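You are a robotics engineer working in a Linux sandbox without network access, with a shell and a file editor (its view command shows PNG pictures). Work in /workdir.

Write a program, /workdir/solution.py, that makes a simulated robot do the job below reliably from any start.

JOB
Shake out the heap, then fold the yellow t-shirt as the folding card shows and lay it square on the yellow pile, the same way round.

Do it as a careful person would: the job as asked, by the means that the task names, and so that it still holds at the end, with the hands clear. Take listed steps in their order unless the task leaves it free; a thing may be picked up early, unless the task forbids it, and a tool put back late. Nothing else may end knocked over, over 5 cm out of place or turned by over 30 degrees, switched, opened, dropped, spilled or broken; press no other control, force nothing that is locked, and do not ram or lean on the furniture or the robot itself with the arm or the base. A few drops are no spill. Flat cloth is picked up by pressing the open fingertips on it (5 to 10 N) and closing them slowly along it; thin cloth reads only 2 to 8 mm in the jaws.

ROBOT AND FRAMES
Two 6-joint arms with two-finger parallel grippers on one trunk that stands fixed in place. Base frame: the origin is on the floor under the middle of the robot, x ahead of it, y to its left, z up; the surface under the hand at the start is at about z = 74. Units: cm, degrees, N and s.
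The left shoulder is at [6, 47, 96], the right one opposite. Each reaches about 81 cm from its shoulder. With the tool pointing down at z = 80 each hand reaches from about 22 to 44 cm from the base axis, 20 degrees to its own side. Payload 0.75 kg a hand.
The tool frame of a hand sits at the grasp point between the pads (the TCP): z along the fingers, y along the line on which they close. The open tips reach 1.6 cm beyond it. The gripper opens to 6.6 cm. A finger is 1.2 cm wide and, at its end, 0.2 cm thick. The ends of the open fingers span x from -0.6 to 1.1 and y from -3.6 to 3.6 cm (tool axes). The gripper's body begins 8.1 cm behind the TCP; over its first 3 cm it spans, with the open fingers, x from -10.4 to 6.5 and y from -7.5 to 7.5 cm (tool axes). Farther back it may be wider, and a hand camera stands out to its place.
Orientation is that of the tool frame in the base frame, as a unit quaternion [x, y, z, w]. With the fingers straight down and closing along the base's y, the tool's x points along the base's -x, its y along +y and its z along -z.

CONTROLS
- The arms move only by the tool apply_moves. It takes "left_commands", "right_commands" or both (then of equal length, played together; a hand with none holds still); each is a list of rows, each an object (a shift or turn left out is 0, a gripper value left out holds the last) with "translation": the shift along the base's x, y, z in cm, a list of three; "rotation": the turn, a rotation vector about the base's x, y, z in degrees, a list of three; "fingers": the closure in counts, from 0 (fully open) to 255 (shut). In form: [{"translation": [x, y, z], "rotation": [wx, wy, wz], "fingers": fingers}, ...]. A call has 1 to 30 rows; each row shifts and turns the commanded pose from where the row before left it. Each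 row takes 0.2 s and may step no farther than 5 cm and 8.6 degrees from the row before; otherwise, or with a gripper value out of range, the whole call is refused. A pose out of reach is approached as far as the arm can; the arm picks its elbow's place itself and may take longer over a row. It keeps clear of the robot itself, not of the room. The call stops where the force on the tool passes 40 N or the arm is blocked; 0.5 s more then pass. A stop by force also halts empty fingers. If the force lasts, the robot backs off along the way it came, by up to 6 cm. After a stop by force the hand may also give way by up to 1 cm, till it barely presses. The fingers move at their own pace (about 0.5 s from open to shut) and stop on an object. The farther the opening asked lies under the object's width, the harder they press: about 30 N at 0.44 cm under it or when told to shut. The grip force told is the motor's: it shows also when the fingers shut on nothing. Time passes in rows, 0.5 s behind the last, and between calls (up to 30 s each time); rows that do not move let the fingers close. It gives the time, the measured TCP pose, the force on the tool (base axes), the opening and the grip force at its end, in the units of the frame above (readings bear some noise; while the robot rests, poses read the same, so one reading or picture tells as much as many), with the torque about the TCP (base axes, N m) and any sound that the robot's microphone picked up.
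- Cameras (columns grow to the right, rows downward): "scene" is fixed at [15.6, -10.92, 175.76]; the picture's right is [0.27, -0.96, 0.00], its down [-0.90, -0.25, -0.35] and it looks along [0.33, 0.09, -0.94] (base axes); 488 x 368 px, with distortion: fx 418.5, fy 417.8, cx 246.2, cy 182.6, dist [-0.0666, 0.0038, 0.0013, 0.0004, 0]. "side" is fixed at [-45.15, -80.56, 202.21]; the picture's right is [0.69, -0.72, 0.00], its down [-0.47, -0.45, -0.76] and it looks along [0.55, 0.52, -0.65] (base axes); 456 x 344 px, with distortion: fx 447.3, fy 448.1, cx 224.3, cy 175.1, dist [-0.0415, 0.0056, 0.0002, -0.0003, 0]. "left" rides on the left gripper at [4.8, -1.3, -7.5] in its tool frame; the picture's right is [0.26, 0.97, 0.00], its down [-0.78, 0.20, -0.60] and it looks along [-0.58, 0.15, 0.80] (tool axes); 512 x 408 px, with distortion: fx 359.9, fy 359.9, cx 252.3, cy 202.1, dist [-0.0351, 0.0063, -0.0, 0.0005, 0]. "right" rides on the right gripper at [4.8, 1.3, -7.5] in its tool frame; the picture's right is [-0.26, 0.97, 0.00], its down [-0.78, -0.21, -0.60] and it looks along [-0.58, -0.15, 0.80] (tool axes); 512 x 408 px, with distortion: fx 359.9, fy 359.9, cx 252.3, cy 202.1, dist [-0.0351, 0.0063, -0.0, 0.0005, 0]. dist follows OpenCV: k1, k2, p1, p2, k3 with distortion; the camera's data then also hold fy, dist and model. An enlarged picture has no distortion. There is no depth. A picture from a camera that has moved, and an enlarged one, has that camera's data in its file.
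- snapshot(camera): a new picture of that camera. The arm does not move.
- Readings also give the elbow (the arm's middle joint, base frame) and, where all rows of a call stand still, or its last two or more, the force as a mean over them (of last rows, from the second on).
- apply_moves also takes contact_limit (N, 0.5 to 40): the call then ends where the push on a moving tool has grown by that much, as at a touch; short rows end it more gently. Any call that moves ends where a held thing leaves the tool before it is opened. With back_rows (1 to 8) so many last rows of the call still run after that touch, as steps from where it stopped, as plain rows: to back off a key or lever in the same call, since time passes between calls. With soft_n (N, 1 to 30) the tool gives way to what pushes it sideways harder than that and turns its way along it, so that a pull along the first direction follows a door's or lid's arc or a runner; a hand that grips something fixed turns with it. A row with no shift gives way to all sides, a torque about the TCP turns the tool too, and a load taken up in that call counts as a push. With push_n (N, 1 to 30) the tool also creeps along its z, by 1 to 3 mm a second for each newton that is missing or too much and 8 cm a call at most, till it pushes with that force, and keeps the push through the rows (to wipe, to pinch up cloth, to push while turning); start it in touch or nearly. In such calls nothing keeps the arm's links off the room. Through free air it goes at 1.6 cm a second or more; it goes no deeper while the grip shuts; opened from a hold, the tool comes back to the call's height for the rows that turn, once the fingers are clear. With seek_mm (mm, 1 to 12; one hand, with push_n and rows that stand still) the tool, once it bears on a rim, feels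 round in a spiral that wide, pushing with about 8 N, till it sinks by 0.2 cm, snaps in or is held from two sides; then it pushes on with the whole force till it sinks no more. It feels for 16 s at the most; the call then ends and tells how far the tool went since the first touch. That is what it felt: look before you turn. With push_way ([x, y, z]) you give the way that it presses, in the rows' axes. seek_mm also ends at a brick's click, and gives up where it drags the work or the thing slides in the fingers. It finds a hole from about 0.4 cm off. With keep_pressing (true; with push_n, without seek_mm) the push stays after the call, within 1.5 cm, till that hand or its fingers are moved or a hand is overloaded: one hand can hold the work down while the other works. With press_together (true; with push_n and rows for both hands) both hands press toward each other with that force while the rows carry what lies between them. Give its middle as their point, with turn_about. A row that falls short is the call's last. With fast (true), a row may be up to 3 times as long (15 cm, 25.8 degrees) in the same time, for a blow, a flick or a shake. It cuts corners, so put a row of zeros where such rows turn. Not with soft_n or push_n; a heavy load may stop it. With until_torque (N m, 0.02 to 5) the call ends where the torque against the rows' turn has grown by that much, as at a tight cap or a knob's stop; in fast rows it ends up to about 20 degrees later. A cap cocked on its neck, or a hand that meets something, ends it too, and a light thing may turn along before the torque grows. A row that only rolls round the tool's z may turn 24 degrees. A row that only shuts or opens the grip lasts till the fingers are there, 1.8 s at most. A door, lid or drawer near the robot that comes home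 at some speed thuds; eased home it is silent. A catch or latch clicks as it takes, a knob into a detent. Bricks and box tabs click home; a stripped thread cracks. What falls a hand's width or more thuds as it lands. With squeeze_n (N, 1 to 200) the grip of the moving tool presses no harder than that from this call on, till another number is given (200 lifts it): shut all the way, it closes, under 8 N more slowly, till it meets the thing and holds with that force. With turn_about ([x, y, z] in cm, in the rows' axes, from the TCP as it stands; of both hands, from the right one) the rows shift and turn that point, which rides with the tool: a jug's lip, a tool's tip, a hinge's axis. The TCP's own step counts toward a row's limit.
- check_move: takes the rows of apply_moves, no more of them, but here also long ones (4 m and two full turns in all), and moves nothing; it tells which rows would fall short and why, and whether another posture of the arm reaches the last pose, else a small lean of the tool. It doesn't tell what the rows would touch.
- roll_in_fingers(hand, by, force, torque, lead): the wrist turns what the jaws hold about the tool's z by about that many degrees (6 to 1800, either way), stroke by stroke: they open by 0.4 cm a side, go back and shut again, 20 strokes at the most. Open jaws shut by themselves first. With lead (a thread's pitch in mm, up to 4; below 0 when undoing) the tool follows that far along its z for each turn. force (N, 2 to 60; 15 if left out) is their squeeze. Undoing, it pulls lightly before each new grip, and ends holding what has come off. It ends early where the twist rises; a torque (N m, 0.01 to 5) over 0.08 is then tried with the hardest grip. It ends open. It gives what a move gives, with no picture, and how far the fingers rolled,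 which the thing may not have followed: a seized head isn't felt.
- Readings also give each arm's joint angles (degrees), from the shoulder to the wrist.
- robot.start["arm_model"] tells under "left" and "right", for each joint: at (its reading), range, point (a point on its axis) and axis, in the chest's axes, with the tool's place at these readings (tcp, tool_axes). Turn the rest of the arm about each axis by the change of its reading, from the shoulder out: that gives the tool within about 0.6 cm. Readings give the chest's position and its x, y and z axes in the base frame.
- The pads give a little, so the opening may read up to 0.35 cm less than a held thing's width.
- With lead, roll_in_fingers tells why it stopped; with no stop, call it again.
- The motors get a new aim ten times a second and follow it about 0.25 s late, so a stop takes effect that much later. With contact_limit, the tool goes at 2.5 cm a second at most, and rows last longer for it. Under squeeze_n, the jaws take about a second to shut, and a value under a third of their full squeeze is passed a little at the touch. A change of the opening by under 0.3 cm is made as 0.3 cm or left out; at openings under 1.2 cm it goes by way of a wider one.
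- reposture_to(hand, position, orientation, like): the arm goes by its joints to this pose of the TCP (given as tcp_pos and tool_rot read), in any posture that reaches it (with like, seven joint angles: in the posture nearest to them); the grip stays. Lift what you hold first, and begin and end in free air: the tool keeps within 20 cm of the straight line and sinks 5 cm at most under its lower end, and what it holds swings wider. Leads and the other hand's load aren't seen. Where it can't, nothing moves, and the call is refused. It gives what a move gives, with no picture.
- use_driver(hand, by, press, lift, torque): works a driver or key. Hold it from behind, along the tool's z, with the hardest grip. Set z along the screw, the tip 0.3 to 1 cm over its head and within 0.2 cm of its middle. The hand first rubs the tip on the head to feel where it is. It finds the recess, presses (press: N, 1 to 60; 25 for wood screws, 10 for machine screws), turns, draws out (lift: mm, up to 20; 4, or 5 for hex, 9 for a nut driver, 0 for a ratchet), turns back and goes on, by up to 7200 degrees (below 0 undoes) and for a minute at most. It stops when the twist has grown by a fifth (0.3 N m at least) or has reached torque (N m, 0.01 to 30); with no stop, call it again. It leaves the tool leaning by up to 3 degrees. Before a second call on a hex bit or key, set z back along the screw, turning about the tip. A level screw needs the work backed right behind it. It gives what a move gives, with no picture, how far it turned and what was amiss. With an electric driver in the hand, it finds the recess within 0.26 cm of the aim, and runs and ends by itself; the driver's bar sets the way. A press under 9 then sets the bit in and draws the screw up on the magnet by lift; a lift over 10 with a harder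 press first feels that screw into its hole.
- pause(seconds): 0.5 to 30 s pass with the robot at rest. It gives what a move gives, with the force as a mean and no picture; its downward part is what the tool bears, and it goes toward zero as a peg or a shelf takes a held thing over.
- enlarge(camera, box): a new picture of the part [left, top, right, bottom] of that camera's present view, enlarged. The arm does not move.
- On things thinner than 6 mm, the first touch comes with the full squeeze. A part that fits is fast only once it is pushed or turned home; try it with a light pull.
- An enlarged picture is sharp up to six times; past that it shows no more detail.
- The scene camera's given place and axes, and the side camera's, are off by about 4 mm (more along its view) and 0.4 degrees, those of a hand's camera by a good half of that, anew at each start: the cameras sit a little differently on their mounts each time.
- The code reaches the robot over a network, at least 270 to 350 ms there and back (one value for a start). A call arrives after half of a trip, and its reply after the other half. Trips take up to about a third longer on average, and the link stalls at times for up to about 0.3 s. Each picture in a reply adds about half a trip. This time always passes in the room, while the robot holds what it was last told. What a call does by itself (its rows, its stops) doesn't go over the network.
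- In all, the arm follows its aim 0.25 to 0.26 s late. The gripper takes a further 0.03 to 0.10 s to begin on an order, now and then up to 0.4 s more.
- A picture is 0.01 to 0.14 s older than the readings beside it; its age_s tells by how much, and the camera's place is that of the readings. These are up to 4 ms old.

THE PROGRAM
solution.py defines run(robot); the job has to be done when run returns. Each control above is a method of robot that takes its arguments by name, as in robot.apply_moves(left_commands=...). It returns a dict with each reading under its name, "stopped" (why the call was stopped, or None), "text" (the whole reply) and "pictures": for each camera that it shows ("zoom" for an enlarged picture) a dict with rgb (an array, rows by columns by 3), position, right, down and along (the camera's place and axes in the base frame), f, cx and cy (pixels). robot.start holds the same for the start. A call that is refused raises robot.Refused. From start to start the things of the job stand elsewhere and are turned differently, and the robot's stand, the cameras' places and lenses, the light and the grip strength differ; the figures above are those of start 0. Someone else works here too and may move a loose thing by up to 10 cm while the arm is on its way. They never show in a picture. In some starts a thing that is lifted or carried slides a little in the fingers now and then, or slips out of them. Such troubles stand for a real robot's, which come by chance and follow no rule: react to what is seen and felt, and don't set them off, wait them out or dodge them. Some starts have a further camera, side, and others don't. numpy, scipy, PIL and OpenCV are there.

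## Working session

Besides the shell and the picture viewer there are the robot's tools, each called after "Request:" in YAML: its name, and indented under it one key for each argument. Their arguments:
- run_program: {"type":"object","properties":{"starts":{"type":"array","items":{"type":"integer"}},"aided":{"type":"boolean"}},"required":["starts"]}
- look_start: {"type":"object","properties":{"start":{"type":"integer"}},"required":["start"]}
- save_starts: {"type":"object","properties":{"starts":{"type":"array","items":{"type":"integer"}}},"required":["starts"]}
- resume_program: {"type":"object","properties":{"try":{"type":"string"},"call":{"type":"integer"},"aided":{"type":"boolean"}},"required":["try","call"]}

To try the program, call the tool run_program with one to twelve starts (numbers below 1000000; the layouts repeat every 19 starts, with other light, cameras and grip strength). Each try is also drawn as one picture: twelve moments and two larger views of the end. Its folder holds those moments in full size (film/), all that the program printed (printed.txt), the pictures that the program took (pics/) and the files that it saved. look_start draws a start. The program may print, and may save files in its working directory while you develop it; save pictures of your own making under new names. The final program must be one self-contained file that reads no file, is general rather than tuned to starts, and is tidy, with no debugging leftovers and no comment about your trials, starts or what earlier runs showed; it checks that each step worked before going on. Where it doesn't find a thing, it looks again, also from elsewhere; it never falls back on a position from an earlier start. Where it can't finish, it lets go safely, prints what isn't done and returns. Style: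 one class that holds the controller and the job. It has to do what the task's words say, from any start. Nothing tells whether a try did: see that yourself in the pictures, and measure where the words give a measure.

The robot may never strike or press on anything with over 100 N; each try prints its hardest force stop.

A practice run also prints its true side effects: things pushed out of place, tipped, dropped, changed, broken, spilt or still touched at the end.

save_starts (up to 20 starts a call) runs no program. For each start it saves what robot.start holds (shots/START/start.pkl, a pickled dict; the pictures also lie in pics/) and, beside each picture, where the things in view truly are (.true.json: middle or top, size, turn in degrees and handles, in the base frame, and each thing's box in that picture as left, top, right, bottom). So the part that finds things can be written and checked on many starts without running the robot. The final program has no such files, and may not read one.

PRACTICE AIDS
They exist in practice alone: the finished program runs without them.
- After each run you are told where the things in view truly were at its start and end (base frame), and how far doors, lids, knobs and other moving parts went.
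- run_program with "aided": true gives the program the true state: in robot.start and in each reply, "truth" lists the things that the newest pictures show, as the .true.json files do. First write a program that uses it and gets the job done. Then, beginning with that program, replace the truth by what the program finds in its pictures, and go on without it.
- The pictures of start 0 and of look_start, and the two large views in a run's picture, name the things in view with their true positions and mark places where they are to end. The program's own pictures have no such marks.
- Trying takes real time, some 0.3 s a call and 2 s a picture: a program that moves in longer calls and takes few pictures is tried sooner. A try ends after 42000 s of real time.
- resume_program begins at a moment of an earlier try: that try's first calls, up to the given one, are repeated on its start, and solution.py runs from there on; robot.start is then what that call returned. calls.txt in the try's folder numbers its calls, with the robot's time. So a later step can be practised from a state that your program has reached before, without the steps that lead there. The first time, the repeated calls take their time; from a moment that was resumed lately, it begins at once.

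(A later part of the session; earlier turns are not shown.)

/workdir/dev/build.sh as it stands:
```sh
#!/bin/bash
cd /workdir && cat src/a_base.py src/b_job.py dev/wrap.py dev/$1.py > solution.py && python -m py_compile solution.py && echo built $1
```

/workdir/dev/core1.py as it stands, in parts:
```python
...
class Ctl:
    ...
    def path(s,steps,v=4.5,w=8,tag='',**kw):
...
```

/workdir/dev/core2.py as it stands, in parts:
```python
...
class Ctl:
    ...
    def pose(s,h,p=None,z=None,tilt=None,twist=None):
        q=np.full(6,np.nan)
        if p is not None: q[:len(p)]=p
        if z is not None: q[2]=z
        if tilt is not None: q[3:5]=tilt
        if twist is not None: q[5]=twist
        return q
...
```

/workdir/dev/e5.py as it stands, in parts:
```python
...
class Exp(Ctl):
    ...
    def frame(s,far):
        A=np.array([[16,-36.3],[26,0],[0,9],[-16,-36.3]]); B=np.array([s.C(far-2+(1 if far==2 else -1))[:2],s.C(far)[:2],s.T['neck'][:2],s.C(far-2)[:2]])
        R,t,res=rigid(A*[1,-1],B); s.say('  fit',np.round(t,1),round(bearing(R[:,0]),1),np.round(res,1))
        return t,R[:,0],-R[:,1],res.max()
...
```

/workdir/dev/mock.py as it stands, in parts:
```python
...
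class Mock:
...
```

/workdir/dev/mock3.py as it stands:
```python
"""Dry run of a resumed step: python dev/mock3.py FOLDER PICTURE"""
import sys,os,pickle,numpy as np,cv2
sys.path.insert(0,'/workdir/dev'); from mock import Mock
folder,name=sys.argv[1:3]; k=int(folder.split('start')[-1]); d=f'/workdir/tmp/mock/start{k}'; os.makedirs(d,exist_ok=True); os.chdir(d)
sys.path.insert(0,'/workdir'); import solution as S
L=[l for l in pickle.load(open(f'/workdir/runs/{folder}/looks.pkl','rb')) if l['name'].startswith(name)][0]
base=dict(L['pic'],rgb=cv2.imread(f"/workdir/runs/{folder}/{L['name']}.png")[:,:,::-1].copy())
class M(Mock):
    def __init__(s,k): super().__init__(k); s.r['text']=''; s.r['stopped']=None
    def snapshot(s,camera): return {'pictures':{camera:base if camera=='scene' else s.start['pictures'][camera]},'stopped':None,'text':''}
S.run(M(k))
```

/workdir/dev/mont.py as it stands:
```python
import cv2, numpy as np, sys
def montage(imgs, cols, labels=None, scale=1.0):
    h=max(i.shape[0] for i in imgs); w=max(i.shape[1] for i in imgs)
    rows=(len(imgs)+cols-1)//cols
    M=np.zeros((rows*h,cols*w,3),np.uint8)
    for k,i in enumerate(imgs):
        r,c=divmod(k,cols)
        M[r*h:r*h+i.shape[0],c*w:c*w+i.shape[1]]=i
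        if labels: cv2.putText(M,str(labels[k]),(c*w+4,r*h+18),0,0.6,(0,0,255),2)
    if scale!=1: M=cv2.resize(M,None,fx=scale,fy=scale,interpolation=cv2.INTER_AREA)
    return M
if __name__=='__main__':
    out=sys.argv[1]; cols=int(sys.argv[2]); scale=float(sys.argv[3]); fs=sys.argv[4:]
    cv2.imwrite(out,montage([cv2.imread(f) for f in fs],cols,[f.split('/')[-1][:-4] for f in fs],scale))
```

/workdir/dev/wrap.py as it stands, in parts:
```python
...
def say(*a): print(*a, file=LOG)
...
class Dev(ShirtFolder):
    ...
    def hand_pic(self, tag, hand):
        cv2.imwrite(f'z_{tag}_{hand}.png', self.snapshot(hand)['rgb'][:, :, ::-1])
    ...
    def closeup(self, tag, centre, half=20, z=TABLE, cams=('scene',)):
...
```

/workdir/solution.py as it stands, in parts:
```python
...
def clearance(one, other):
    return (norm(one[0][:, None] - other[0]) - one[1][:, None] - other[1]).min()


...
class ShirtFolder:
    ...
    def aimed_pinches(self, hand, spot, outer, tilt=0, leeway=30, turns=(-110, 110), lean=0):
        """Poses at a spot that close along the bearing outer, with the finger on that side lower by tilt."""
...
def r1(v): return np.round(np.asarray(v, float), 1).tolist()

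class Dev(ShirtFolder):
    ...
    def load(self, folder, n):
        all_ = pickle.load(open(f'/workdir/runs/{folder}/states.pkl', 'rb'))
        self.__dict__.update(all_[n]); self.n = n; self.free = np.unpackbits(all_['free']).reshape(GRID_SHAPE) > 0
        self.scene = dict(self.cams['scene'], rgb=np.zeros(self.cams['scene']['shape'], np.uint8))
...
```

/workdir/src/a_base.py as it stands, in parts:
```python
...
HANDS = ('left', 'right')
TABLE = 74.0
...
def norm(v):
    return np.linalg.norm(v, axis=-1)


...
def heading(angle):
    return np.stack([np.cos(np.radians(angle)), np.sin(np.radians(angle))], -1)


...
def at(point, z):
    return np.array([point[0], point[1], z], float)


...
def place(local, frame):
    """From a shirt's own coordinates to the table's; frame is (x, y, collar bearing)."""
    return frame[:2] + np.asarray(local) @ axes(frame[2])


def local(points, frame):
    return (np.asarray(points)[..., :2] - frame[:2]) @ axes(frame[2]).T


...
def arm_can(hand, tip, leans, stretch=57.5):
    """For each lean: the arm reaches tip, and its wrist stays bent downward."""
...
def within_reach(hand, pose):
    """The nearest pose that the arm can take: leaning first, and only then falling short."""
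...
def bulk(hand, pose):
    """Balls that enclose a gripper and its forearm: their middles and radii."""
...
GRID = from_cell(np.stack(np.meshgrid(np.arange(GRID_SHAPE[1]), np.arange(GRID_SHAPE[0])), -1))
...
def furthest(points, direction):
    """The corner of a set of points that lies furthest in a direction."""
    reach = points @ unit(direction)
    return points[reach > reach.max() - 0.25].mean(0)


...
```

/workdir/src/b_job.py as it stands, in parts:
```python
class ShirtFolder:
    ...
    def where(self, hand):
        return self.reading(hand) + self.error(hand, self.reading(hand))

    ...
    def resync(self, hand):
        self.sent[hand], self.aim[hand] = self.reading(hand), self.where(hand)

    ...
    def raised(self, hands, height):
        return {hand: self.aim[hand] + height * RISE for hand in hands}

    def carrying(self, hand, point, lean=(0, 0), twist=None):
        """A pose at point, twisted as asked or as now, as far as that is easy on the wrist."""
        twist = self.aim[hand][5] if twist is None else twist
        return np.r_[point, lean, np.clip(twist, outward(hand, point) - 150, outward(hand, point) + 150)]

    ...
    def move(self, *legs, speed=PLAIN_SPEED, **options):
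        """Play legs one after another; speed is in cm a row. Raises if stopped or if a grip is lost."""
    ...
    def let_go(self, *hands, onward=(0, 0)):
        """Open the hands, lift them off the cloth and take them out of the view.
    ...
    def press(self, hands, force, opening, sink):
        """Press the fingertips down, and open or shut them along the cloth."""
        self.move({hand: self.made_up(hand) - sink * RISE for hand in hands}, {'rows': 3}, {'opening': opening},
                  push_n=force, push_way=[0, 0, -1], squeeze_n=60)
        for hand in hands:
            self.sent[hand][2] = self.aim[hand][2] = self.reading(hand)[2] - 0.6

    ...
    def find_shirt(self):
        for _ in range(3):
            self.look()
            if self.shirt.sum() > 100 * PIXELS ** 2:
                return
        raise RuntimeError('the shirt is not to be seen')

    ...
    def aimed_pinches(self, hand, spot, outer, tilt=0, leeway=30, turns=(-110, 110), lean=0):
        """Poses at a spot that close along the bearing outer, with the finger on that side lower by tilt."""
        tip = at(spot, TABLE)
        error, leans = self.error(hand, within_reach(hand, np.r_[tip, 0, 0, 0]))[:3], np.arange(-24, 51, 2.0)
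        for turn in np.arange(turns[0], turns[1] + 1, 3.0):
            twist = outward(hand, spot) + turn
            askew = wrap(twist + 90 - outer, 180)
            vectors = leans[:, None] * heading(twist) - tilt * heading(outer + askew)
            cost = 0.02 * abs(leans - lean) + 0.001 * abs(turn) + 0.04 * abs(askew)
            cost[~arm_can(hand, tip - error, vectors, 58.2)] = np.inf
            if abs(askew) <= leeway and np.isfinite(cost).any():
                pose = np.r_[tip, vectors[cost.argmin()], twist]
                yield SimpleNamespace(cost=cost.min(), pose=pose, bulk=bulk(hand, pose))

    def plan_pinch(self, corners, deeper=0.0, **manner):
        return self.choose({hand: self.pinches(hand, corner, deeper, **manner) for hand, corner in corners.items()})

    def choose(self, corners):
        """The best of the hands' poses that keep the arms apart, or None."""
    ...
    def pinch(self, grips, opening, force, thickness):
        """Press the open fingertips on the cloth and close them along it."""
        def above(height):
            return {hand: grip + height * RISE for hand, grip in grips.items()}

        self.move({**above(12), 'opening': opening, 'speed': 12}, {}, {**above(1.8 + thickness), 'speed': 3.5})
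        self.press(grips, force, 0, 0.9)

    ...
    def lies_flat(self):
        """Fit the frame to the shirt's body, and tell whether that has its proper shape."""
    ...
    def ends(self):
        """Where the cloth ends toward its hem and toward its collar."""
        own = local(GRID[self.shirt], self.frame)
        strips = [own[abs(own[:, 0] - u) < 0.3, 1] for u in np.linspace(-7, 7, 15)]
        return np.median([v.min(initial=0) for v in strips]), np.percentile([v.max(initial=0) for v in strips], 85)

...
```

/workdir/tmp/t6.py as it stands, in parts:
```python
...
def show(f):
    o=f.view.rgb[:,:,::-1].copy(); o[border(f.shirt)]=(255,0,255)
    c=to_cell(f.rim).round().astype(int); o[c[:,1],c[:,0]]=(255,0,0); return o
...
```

```bash
cd /workdir && cat > tmp/t1.py <<'E'
import sys,os,pickle,numpy as np
os.chdir('/workdir/tmp/mock/start3'); sys.path[:0]=['/workdir','/workdir/dev']
import solution as S; from mock import Mock
d=S.Dev(Mock(3)); d.load('013_start3',88)
for h,p in (('left',(30.5,3.5)),('right',(47.7,3)),('right',(46,0)),('right',(44,3))):
    o=sorted(d.aimed_pinches(h,np.array(p),87,0),key=lambda o:o.cost)
    print(h,p,len(o),[S.r1(x.pose[3:]) for x in o[:3]])
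L=list(d.aimed_pinches('left',np.array((30.5,3.5)),87,8)); R=list(d.aimed_pinches('right',np.array((47.7,3)),87,0))
print(sorted((round(S.clearance(a.bulk,b.bulk),1),S.r1(a.pose[3:]),S.r1(b.pose[3:])) for a in L for b in R)[-3:])
E
python tmp/t1.py
```

```text
left (30.5, 3.5) 26 [[0.0, -0.0, -2.6], [0.0, -0.0, -5.6], [0.0, 0.0, 0.4]]
right (47.7, 3) 9 [[41.9, 2.3, 3.2], [48.0, 0.1, 0.2], [37.8, 4.1, 6.2]]
right (46, 0) 14 [[26.0, -1.5, -3.4], [24.0, -0.2, -0.4], [22.0, 1.0, 2.6]]
right (44, 3) 12 [[32.0, -0.1, -0.2], [37.9, -2.1, -3.2], [30.0, 1.4, 2.8]]
[(np.float64(-0.2), [2.5, -7.6, -161.6], [25.5, 11.5, 24.2]), (np.float64(-0.2), [2.9, -7.4, -158.6], [25.5, 11.5, 24.2]), (np.float64(-0.1), [3.3, -7.3, -155.6], [25.5, 11.5, 24.2])]
```

```bash
cd /workdir && python - <<'E'
s=open('src/b_job.py').read()
old=s[s.index("            cost = 0.02 * abs(leans - lean)"):s.index("    def plan_pinch")]
s=s.replace(old,'''            cost = 0.02 * abs(leans - lean) + 0.001 * abs(turn) + 0.04 * abs(askew)
            possible = np.flatnonzero(arm_can(hand, tip - error, vectors, 58.2) & (abs(askew) <= leeway))
            for index in possible[cost[possible].argsort()][::5]:
                pose = np.r_[tip, vectors[index], twist]
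                yield SimpleNamespace(cost=cost[index], pose=pose, bulk=bulk(hand, pose))

''')
open('src/b_job.py','w').write(s)
E
cat > dev/e1.py <<'E'

WALL = 2500
SOFT = ('did not fold', 'slipped')
def variant(start): return {}
def hem_at(d, u):
    own = local(GRID[d.shirt], d.frame); return own[abs(own[:, 0] - u) < 0.5, 1].min()
def trial(d, tag, spot, outer, tilt, opening, force):
    grips = d.choose({'left': d.aimed_pinches('left', spot, outer, tilt)})
    d.pinch(grips, opening, force, 0.3)
    d.move(d.raised(grips, 7), speed=3)
    d.closeup(tag, spot, 9, TABLE + 4, ('side',)); d.hand_pic(tag, 'left')
    say('  widths', tag, [d.state[h + '_gripper_width'] for h in grips])
    d.move({h: g + np.r_[0, 2.5, 1.2, 0, 0, 0] for h, g in grips.items()}); d.let_go(*grips); d.find_shirt()
def main(d):
    d.load('013_start3', 88)
    for h in HANDS: d.resync(h)
    d.find_shirt(); d.lies_flat(); say('  frame', d.frame, d.flatness)
    for tag, u, inset, tilt, opening, force in (('t1', 10, 1.8, 0, 5, 7), ('t2', -8, 1.8, 8, 5, 7), ('t3', 1, 2.6, 0, 4, 14)):
        trial(d, tag, place((u, hem_at(d, u) + inset), d.frame), d.frame[2] + 180, tilt, opening, force)
    corner = furthest(GRID[d.shirt], (-1, 1))
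    trial(d, 't4', corner + 2 * heading(-45), 45, 0, 6, 7)
    d.closeup('end', (42, 0), 22, TABLE, ('side',))
E
dev/build.sh e1 && python dev/mock3.py 013_start3 v09 && grep -vE '^\[|^     ' tmp/mock/start3/log.txt | cut -c1-160
```

```text
built e1
variant {}
  look v01_start 89 pile [39.6, 23.0, 1.5]
  frame [ 42.7061717  -28.47131256 -93.11194355] 0.9425
  pinch {'left': [54.5, 4.4, 74.0, 27.9, -2.1, -4.3]} 5
  widths t1 [0.3]
  look v02_start 98 T [[47.4, -14.4, 74.1], [42.6, -9.3, 74.1], [45.9, 2.2, 74.1], [48.7, -5.9, 74.1]] neck [47.1, -6.7, 81.6] open 0.17 top 84.3 pile [39.6, 23
  pinch {'left': [36.5, 4.2, 74.0, -0.4, -8.0, -2.5]} 5
  widths t2 [0.3]
  look v03_start 107 T [[47.4, -14.4, 74.1], [42.6, -9.3, 74.1], [45.9, 2.2, 74.1], [48.7, -5.9, 74.1]] neck [47.1, -6.7, 81.6] open 0.17 top 84.3 pile [39.6, 2
  pinch {'left': [45.5, 3.6, 74.0, 6.0, -0.5, -4.7]} 4
  widths t3 [0.3]
  look v04_start 116 T [[47.4, -14.4, 74.1], [42.6, -9.3, 74.1], [45.9, 2.2, 74.1], [48.7, -5.9, 74.1]] neck [47.1, -6.7, 81.6] open 0.17 top 84.3 pile [39.6, 2
  pinch {'left': [27.9, 4.0, 74.0, 0.0, -0.0, -44.0]} 6
  widths t4 [0.3]
  look v05_start 125 T [[47.4, -14.4, 74.1], [42.6, -9.3, 74.1], [45.9, 2.2, 74.1], [48.7, -5.9, 74.1]] neck [47.1, -6.7, 81.6] open 0.17 top 84.3 pile [39.6, 2
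== end call 126 wall 1 t 47.2
```

Request:
resume_program:
  try: "013_start3"
  call: 88
  aided: true

```text
start 3: the program ran to its end; ended at 242 s after 38 calls; force stops 0; side effects: none; picture: runs/017_start3/film.png
truly, at the start (base frame, cm): yellow t-shirt middle [44.9, -8.4, 77.5], its own corners (two of the hem, then the upper outer ends) [[47.4, -14.4, 74.1], [42.6, -9.3, 74.1], [45.9, 2.2, 74.1], [48.7, -5.9, 74.1]], the middle of its top edge [47.1, -6.7, 81.6], 17% lying open; folded yellow t-shirt middle [40.7, 22.7, 77.1], turned -85.0 degrees; folded yellow t-shirt middle [41.9, 23.5, 75.0], turned -87.0 degrees
truly, at the end (base frame, cm): yellow t-shirt middle [43.4, -12.4, 74.2], its own corners (two of the hem, then the upper outer ends) [[61.2, 11.3, 74.2], [32.7, 12.9, 74.2], [23.0, -20.7, 65.6], [68.2, -26.8, 74.1]], the middle of its top edge [40.7, -34.3, 74.2], 90% lying open; amethyst box middle [33.5, -62.8, 75.7], turned -85.0 degrees; malachite box middle [33.5, -52.6, 75.7], turned -96.0 degrees; brown carton left bottom flap middle [35.0, -78.5, 74.8], turned to 0.0 degrees (shut 90.0, open 0.0); pyrite box middle [42.7, -62.8, 75.7], turned -93.0 degrees; brown carton front bottom flap middle [34.6, -82.0, 74.2], turned to 0.0 degrees (shut 90.0, open 0.0); azurite box middle [42.7, -52.6, 75.7], turned -83.0 degrees; brown carton left wall middle [43.0, -78.5, 74.8], turned to 2.0 degrees (shut 90.0, open 0.0); brown carton middle [43.0, -82.0, 74.2], turned -90.0 degrees; brown carton left top flap middle [51.0, -78.5, 74.8], turned to 0.0 degrees (shut 90.0, open 0.0); brown carton back bottom flap middle [34.6, -96.0, 75.1], turned to 0.0 degrees (shut 90.0, open 0.0)
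truly, parts that move: brown carton left bottom flap turns from 90 (shut) to 0 (open) degrees: 0 at the start, 0 to 0 on the way, 0 at the end; brown carton front bottom flap turns from 90 (shut) to 0 (open) degrees: 0 at the start, 0 to 0 on the way, 0 at the end; brown carton left wall turns from 90 (shut) to 0 (open) degrees: 2 at the start, 2 to 2 on the way, 2 at the end; brown carton left top flap turns from 90 (shut) to 0 (open) degrees: 0 at the start, 0 to 0 on the way, 0 at the end; brown carton front top flap turns from 90 (shut) to 0 (open) degrees: 0 at the start, 0 to 0 on the way, 0 at the end; brown carton back bottom flap turns from 90 (shut) to 0 (open) degrees: 0 at the start, 0 to 0 on the way, 0 at the end
```

```bash
cd /workdir; d=$(ls -d runs/* | tail -1); echo $d; grep -E '^(==|!!|  widths|  pinch)' $d/log.txt | cut -c1-160; grep -A1 push $d/log.txt | cut -c1-150
```

```text
runs/017_start3
  pinch {'left': [54.5, 4.4, 74.0, 27.9, -2.1, -4.3]} 5
  widths t1 [0.31]
  pinch {'left': [36.6, 6.4, 74.0, -0.6, -8.0, -4.0]} 5
  widths t2 [0.24]
  pinch {'left': [45.7, 7.8, 74.0, 0.0, -0.0, -4.6]} 4
  widths t3 [0.2]
  pinch {'left': [34.4, 10.0, 74.0, 0.0, -0.0, -45.4]} 6
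  widths t4 [0.2]
== end call 126 wall 717 t 241.0
[91] start 5r push wall 23 t 181.7  
     l [54.7, 4.3, 74.7, 32.1, -4.5, -4.4] err [0.3, 0.8, -0.5] F [-2.7, 3.1, 8.8] w 0.31 q [48, 62, 0, 52, -32, 44, 63]
--
[100] start 5r push wall 93 t 196.3  
     l [36.6, 6.8, 73.8, -0.1, -7.2, -3.6] err [0.1, 1.0, -1.5] F [-2.2, 3.7, 9.6] w 0.24 q [51, 45, 0, 82, 4, 48, 45]
--
[109] start 5r push wall 326 t 214.4  
     l [46.1, 7.6, 74.0, 1.5, -0.1, -4.4] err [0.5, 0.3, -1.0] F [-4.3, 5.6, 15.1] w 0.41 q [45, 59, 0, 51, -4, 68, 42]
--
[118] start 5r push wall 621 t 233.1  
     l [34.2, 10.0, 74.3, 0.7, -1.0, -45.5] err [-0.3, -0.1, -1.3] F [0.5, -1.0, 7.1] w 0.31 q [53, 41, 0, 89, -3, 49, 9]
```

```bash
cd /workdir && python - <<'E'
import sys; sys.path.insert(0,'dev')
from mont import montage; import cv2
ims=[];lab=[]
for cam in ('side','left'):
    for t in ('t1','t2','t3','t4'):
        im=cv2.imread(f'runs/017_start3/z_{t}_{cam}.png'); f=450/max(im.shape[:2]); ims.append(cv2.resize(im,None,fx=f,fy=f,interpolation=cv2.INTER_AREA)); lab.append(t+cam)
cv2.imwrite('tmp/a.png',montage(ims,4,lab))
E
sed -n '/^\[90\]/,/^\[101\]/p' runs/017_start3/log.txt | grep -v look | cut -c1-130
```

```text
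[90] start 10r wall 3 t 178.7  
     l [54.7, 5.6, 76.1, 29.9, -2.6, -4.4] err [0.2, 1.1, 0.0] F [1.2, -1.2, 0.3] w 4.96 q [47, 60, 0, 52, -30, 47, 59]
[91] start 5r push wall 23 t 181.7  
     l [54.7, 4.3, 74.7, 32.1, -4.5, -4.4] err [0.3, 0.8, -0.5] F [-2.7, 3.1, 8.8] w 0.31 q [48, 62, 0, 52, -32, 44, 63]
[92] start 3r wall 36 t 183.2  
     l [54.1, 4.7, 78.6, 30.5, -2.9, -4.2] err [-0.2, 1.3, -2.5] F [3.0, -3.3, -1.6] w 0.31 q [48, 58, 0, 52, -30, 49, 59]
  widths t1 [0.31]
[95] start 2r wall 56 t 185.3  
     l [54.3, 7.3, 75.1, 28.5, -2.0, -4.8] err [-0.2, 0.4, -0.1] F [-0.7, -1.7, 1.3] w 0.31 q [46, 58, 0, 57, -29, 45, 58]
[96] start 6r wall 71 t 187.6  
     l [53.7, 7.9, 79.7, 27.0, -0.9, -5.0] err [-0.7, 0.9, -2.5] F [0.3, -0.4, -1.4] w 3.5 q [46, 53, 0, 58, -26, 51, 54]
[97] start 7r wall 73 t 189.9  
     l [20.0, 62.1, 103.7, 0.1, -0.2, 47.2] err [0.1, 0.2, -0.3] F [-1.1, -0.9, -1.7] w 3.5 q [-44, -28, 0, 118, -3, 90, 3]
  pinch {'left': [36.6, 6.4, 74.0, -0.6, -8.0, -4.0]} 5
[99] start 10r wall 77 t 193.4  
     l [36.6, 7.1, 76.0, 0.2, -7.5, -3.8] err [0.0, 0.7, -0.1] F [0.8, -1.0, 1.4] w 5.0 q [51, 42, 0, 83, 3, 50, 45]
[100] start 5r push wall 93 t 196.3  
     l [36.6, 6.8, 73.8, -0.1, -7.2, -3.6] err [0.1, 1.0, -1.5] F [-2.2, 3.7, 9.6] w 0.24 q [51, 45, 0, 82, 4, 48, 45]
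[101] start 3r wall 105 t 197.7  
```

View /workdir/tmp/a.png

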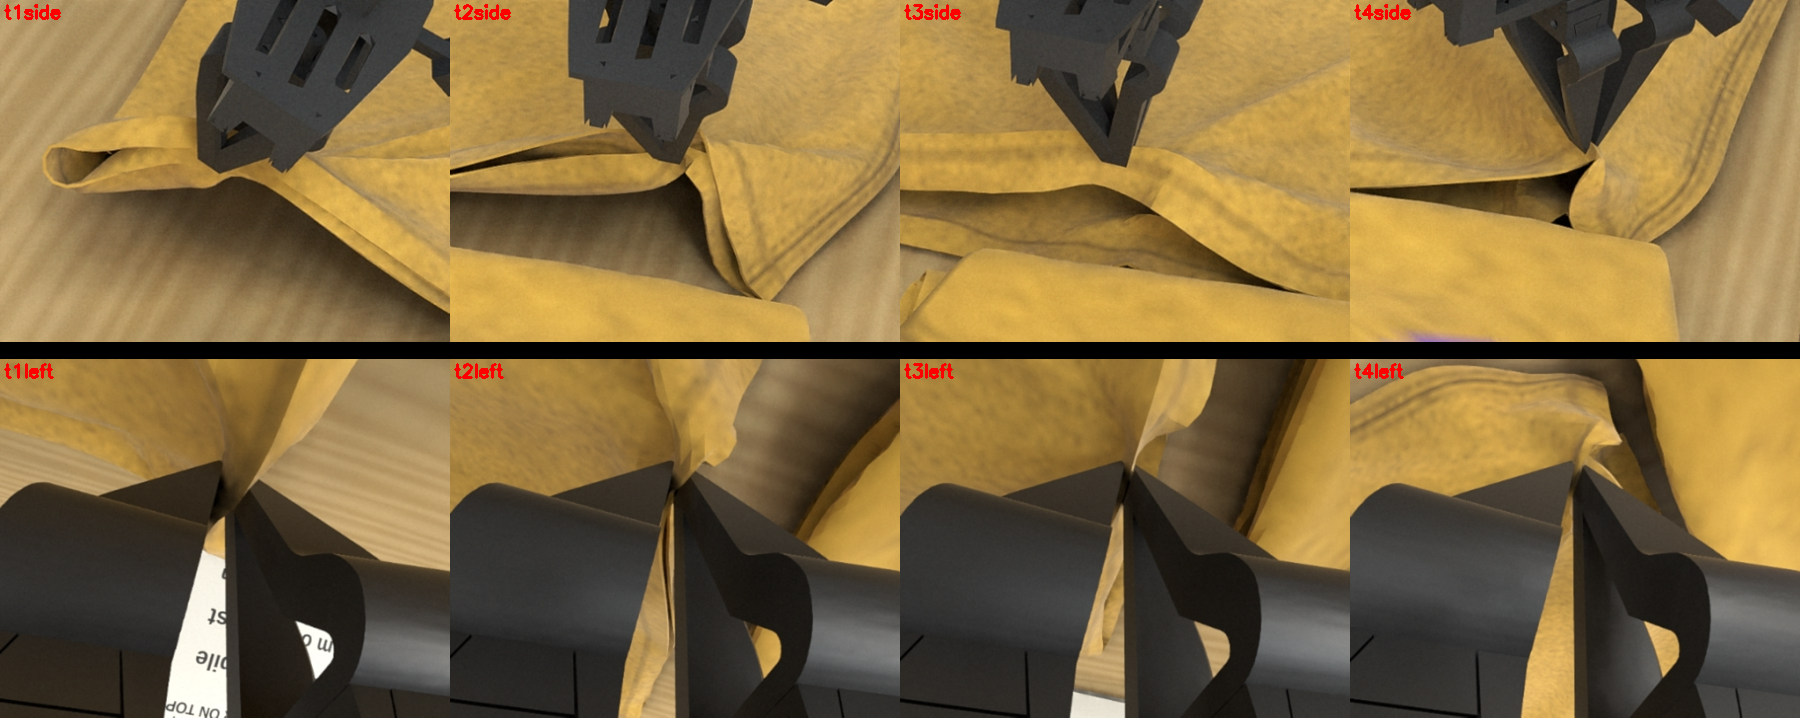

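```bash
cd /workdir && cat > dev/x.py <<'E'

WALL = 3000
SOFT = ('did not fold',)
def variant(start): return {}
def end_at(d, u, way):
    own = local(GRID[d.shirt], d.frame); return way * (way * own[abs(own[:, 0] - u) < 0.5, 1]).max()
def grab(d, options, opening=5.0, force=7, thickness=0.3):
    grips = d.choose(options); d.pinch(grips, opening, force, thickness)
    for h in grips: d.held[h] = np.zeros(2)
    say('  widths', [d.state[h + '_gripper_width'] for h in grips]); return grips
def unroll(d, ends, length, gap, drag=3, ahead=61):
    def stage(hanging, lift=0):
        pts = {h: at(ends[h] + (hanging + drag * min(hanging / 22, 1), 0), TABLE + 1.8 + hanging + lift) for h in HANDS}
        pts['left'][0] = min(pts['left'][0], ahead)
        left, right = (within_reach(h, np.r_[pts[h], 0, 0, 0])[:3] for h in HANDS)
        right[1] = left[1] - np.sqrt(gap ** 2 - (right - left)[0] ** 2 - (right - left)[2] ** 2)
        return {h: d.carrying(h, p) for h, p in zip(HANDS, (left, right))}
    d.move({**d.raised(HANDS, 5), 'speed': 3}, stage(length, 4), {}, speed=6)
    d.closeup('hang', np.mean([d.aim[h][:2] for h in HANDS], 0), 30, TABLE + 22, ('scene', 'side'))
    stages = [stage(s) for s in np.linspace(length, 0, 25)]
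    d.move({h: [p[h] for p in stages] for h in HANDS}, speed=4)
def shot(d, tag, half=29):
    d.find_shirt(); d.closeup(tag, GRID[d.shirt].mean(0), half, TABLE, ('scene', 'side'))
E
cat > dev/e2s.py <<'E'
def main(d):
    d.load('013_start3', 88)
    for h in HANDS: d.resync(h)
    d.find_shirt(); d.lies_flat(); say('  frame', d.frame, d.flatness)
    u = 10.8
    own = {'left': (u, end_at(d, u, -1) + 1.5), 'right': (u, end_at(d, u, 1) - 1.5)}; say('  own', own)
    grab(d, {'left': d.aimed_pinches('left', place(own['left'], d.frame), d.frame[2] + 180, 3),
             'right': d.aimed_pinches('right', place(own['right'], d.frame), d.frame[2] + 10, 3)})
    gap = norm((d.where('left') - d.where('right'))[:3]) - 0.5; say('  gap', gap)
    d.frame = np.array([d.edge + 13, -29.0, -90.0])
    unroll(d, {h: place((-9.5, own[h][1]), d.frame) for h in HANDS}, 37, gap)
    shot(d, 'down')
    d.held.clear(); d.press(HANDS, 3, 4.5, 0.5); d.let_go(*HANDS)
    shot(d, 'free')
E
cat > dev/b.sh <<'E'
#!/bin/bash
cd /workdir && cat dev/x.py dev/$1s.py > dev/_e.py && dev/build.sh _e && python dev/mock3.py $2 $3 && grep -vE '^\[|^     |^  look' tmp/mock/start${2##*start}/log.txt | cut -c1-170
E
chmod +x dev/b.sh; dev/b.sh e2 013_start3 v09
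cat > dev/show.py <<'E'
"""python dev/show.py [folder] : log digest and montage of the closeups -> tmp/a.png"""
import sys,glob,os,re,cv2; sys.path.insert(0,'/workdir/dev'); from mont import montage
d=sorted(glob.glob('/workdir/runs/*'))[-1] if len(sys.argv)<2 or sys.argv[1]=='-' else '/workdir/runs/'+sys.argv[1]
pat=sys.argv[2] if len(sys.argv)>2 else ''; S=int(os.environ.get('S',480)); print(d)
for l in open(d+'/log.txt'):
    l=l.rstrip()
    if re.match(r'\s+[lr] \[',l): print('   ',l.strip().split(' q ')[0]) if os.environ.get('V') else None
    elif l.startswith('['): print(l[:200]) if os.environ.get('V') else None
    else: print(l[:260])
fs=[f for f in sorted(glob.glob(d+'/z_*.png'),key=os.path.getmtime) if re.search(pat,f)]
ims=[]
for f in fs:
    im=cv2.imread(f); k=S/max(im.shape[:2]); ims.append(cv2.resize(im,None,fx=k,fy=k,interpolation=cv2.INTER_AREA))
cv2.imwrite('/workdir/tmp/a.png',montage(ims,int(os.environ.get('COLS',min(len(ims),4))),[os.path.basename(f)[2:-4] for f in fs]))
E
```

```text
built _e
variant {}
  frame [ 42.7061717  -28.47131256 -93.11194355] 0.9425
  own {'left': (10.8, np.float64(-33.631304470080586)), 'right': (10.8, np.float64(7.876940485135432))}
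  pinch {'left': [55.3, 4.5, 74.0, 27.7, -4.8, -3.7], 'right': [53.1, -36.9, 74.0, -0.4, 3.0, 7.1]} 5.0
  widths [0.3, 0.3]
  gap 41.12107035699089
== end call 104 wall 1 t 17.7
```

Request:
resume_program:
  try: "013_start3"
  call: 88
  aided: true

```text
start 3: the program ran to its end; ended at 204 s after 16 calls; force stops 0; side effects: none; picture: runs/018_start3/film.png
truly, at the start (base frame, cm): yellow t-shirt middle [44.9, -8.4, 77.5], its own corners (two of the hem, then the upper outer ends) [[47.4, -14.4, 74.1], [42.6, -9.3, 74.1], [45.9, 2.2, 74.1], [48.7, -5.9, 74.1]], the middle of its top edge [47.1, -6.7, 81.6], 17% lying open; folded yellow t-shirt middle [40.7, 22.7, 77.1], turned -85.0 degrees; folded yellow t-shirt middle [41.9, 23.5, 75.0], turned -87.0 degrees
truly, at the end (base frame, cm): yellow t-shirt middle [38.4, -19.0, 74.5], its own corners (two of the hem, then the upper outer ends) [[33.0, 5.5, 74.7], [50.1, 6.8, 74.5], [61.0, -29.7, 74.1], [40.7, -33.2, 74.7]], the middle of its top edge [35.6, -40.1, 74.3], 71% lying open; amethyst box middle [33.5, -62.8, 75.7], turned -85.0 degrees; malachite box middle [33.5, -52.6, 75.7], turned -96.0 degrees; brown carton left bottom flap middle [35.0, -78.5, 74.8], turned to 0.0 degrees (shut 90.0, open 0.0); pyrite box middle [42.7, -62.8, 75.7], turned -93.0 degrees; brown carton front bottom flap middle [34.6, -82.0, 74.2], turned to 0.0 degrees (shut 90.0, open 0.0); azurite box middle [42.7, -52.6, 75.7], turned -83.0 degrees; brown carton left wall middle [43.0, -78.5, 74.8], turned to 2.0 degrees (shut 90.0, open 0.0); brown carton middle [43.0, -82.0, 74.2], turned -90.0 degrees; brown carton left top flap middle [51.0, -78.5, 74.8], turned to 0.0 degrees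 (shut 90.0, open 0.0); brown carton back bottom flap middle [34.6, -96.0, 75.1], turned to 0.0 degrees (shut 90.0, open 0.0)
truly, parts that move: brown carton left bottom flap turns from 90 (shut) to 0 (open) degrees: 0 at the start, 0 to 0 on the way, 0 at the end; brown carton front bottom flap turns from 90 (shut) to 0 (open) degrees: 0 at the start, 0 to 0 on the way, 0 at the end; brown carton left wall turns from 90 (shut) to 0 (open) degrees: 2 at the start, 2 to 2 on the way, 2 at the end; brown carton left top flap turns from 90 (shut) to 0 (open) degrees: 0 at the start, 0 to 0 on the way, 0 at the end; brown carton back bottom flap turns from 90 (shut) to 0 (open) degrees: 0 at the start, 0 to 0 on the way, 0 at the end
```

```bash
cd /workdir; V=1 S=600 COLS=3 python dev/show.py
```

```text
/workdir/runs/018_start3
variant {}
  look v01_start 89 T [[61.6, 5.6, 74.2], [27.8, 5.8, 74.6], [22.0, -27.8, 66.9], [68.8, -31.0, 74.1]] neck [41.9, -40.1, 74.2] open 0.93 top 76.0 pile [39.6, 22.9, 1.0]
  frame [ 42.74377969 -28.46827941 -93.07465294] 0.9548872180451128
  own {'left': (10.8, np.float64(-33.618959541365435)), 'right': (10.8, np.float64(7.8887651135935055))}
  pinch {'left': [55.3, 4.5, 74.0, 27.7, -4.8, -3.7], 'right': [53.1, -36.9, 74.0, -0.4, 3.0, 7.1]} 5.0
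[90] start 10r wall 3 t 178.7
    l [55.4, 5.7, 76.1, 29.5, -4.9, -3.3] err [0.1, 1.2, -0.0] F [1.3, -1.3, 0.2] w 4.96
    r [52.9, -37.7, 76.7, -0.0, 2.6, 6.0] err [-0.1, -0.7, 0.6] F [1.6, 0.7, 0.2] w 4.96
[91] start 5r push wall 54 t 185.3
    l [55.5, 4.2, 74.5, 32.2, -7.2, -4.0] err [0.3, 0.7, -0.7] F [-3.0, 5.1, 8.0] w 0.27
    r [52.9, -36.8, 74.1, -0.0, 2.7, 6.4] err [-0.2, -0.5, -0.4] F [-2.9, -1.0, 7.9] w 0.34
  widths [0.27, 0.34]
  gap 40.61658092680636
[92] start 10r wall 79 t 188.2
    l [61.0, 4.4, 114.0, 53.9, -40.8, -3.5] err [0.1, -0.3, -2.8] F [3.0, -3.7, -1.1] w 0.24
    r [67.8, -35.2, 114.4, 49.1, 9.6, 7.0] err [0.3, 0.4, -2.4] F [2.5, 2.6, 0.7] w 0.34
[95] start 17r wall 127 t 193.4
    l [27.5, 5.6, 75.1, 0.4, 1.2, -3.9] err [0.0, 1.0, -0.7] F [2.2, -4.2, -0.6] w 0.24
    r [27.9, -36.6, 76.4, 1.1, -0.1, 6.7] err [0.4, -0.5, 0.6] F [0.6, 1.7, 1.0] w 0.34
  look v02_start 96 T [[32.6, 6.2, 74.8], [50.3, 6.8, 74.5], [61.1, -29.6, 74.1], [40.9, -33.4, 74.7]] neck [35.6, -40.2, 74.2] open 0.7 top 78.4 pile [39.6, 22.9, 1.0]
[99] start 5r push wall 182 t 197.1
    l [27.6, 5.0, 75.1, 0.6, 0.9, -3.7] err [0.2, 1.3, -0.9] F [-0.2, 1.7, 0.3] w 4.56
    r [27.2, -36.3, 74.8, 0.5, -0.5, 6.5] err [0.1, -0.6, 0.1] F [1.6, 0.0, -1.0] w 4.52
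[100] start 6r wall 205 t 199.5
    l [27.5, 5.3, 80.9, -0.1, 2.3, -3.1] err [0.1, 1.6, -0.5] F [-0.6, 1.0, -0.9] w 3.54
    r [26.5, -36.5, 81.3, -0.4, -0.6, 6.5] err [-0.6, -0.9, 0.1] F [-1.1, -0.3, -1.9] w 3.33
[101] start 7r wall 208 t 202.0
    l [19.7, 62.8, 105.1, -0.1, 0.0, 46.7] err [-0.2, 0.9, 1.1] F [-1.1, -1.0, -0.7] w 3.54
    r [20.1, -66.2, 104.2, -0.2, -0.0, -54.1] err [0.2, -0.2, 0.2] F [-0.9, 1.2, -1.1] w 3.33
  look v03_start 102 T [[33.0, 5.5, 74.7], [50.1, 6.8, 74.5], [61.0, -29.7, 74.1], [40.7, -33.2, 74.7]] neck [35.6, -40.1, 74.3] open 0.71 top 77.3 pile [39.6, 22.9, 1.0]
== end call 104 wall 211 t 202.0
```

View /workdir/tmp/a.png

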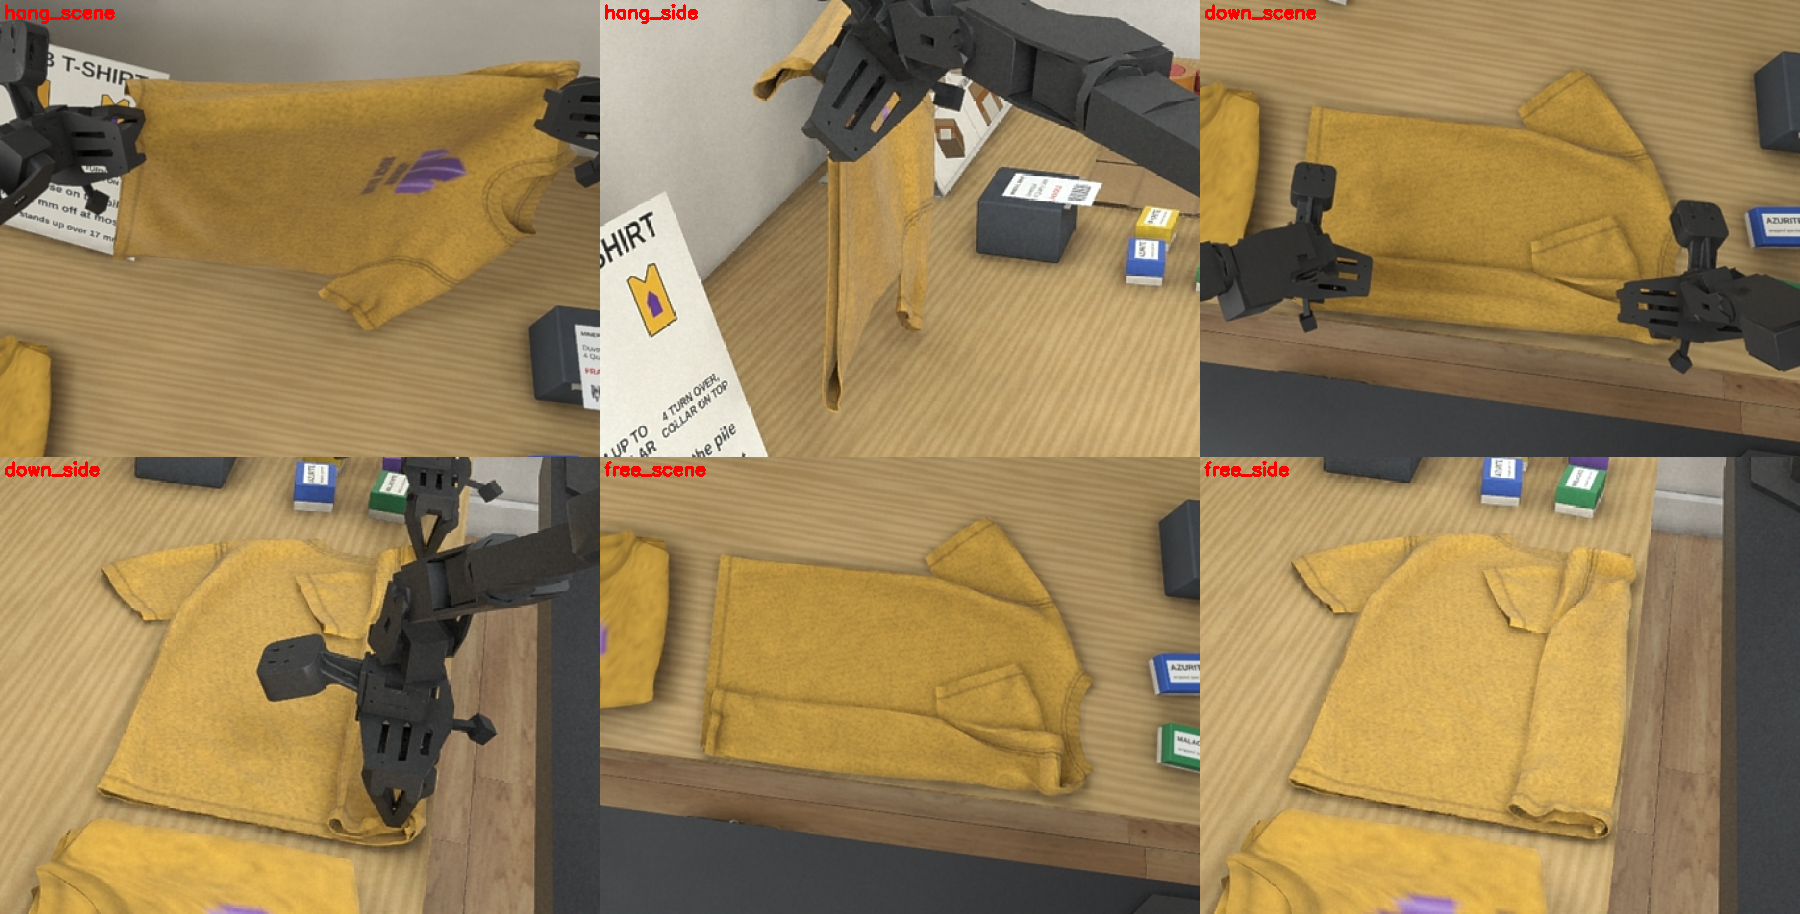

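```bash
cd /workdir; ls -l --time-style=full-iso solution.py runs/018_start3/solution.py runs/018_start3/v01_start.png runs/018_start3/film.png | cut -c25-
```

```text
 1022220 1970-01-01 00:00:00.000000000 +0000 runs/018_start3/film.png
   66751 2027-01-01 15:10:44.621153132 +0000 runs/018_start3/solution.py
  238151 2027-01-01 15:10:46.545388795 +0000 runs/018_start3/v01_start.png
   66751 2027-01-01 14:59:30.876864750 +0000 solution.py
```

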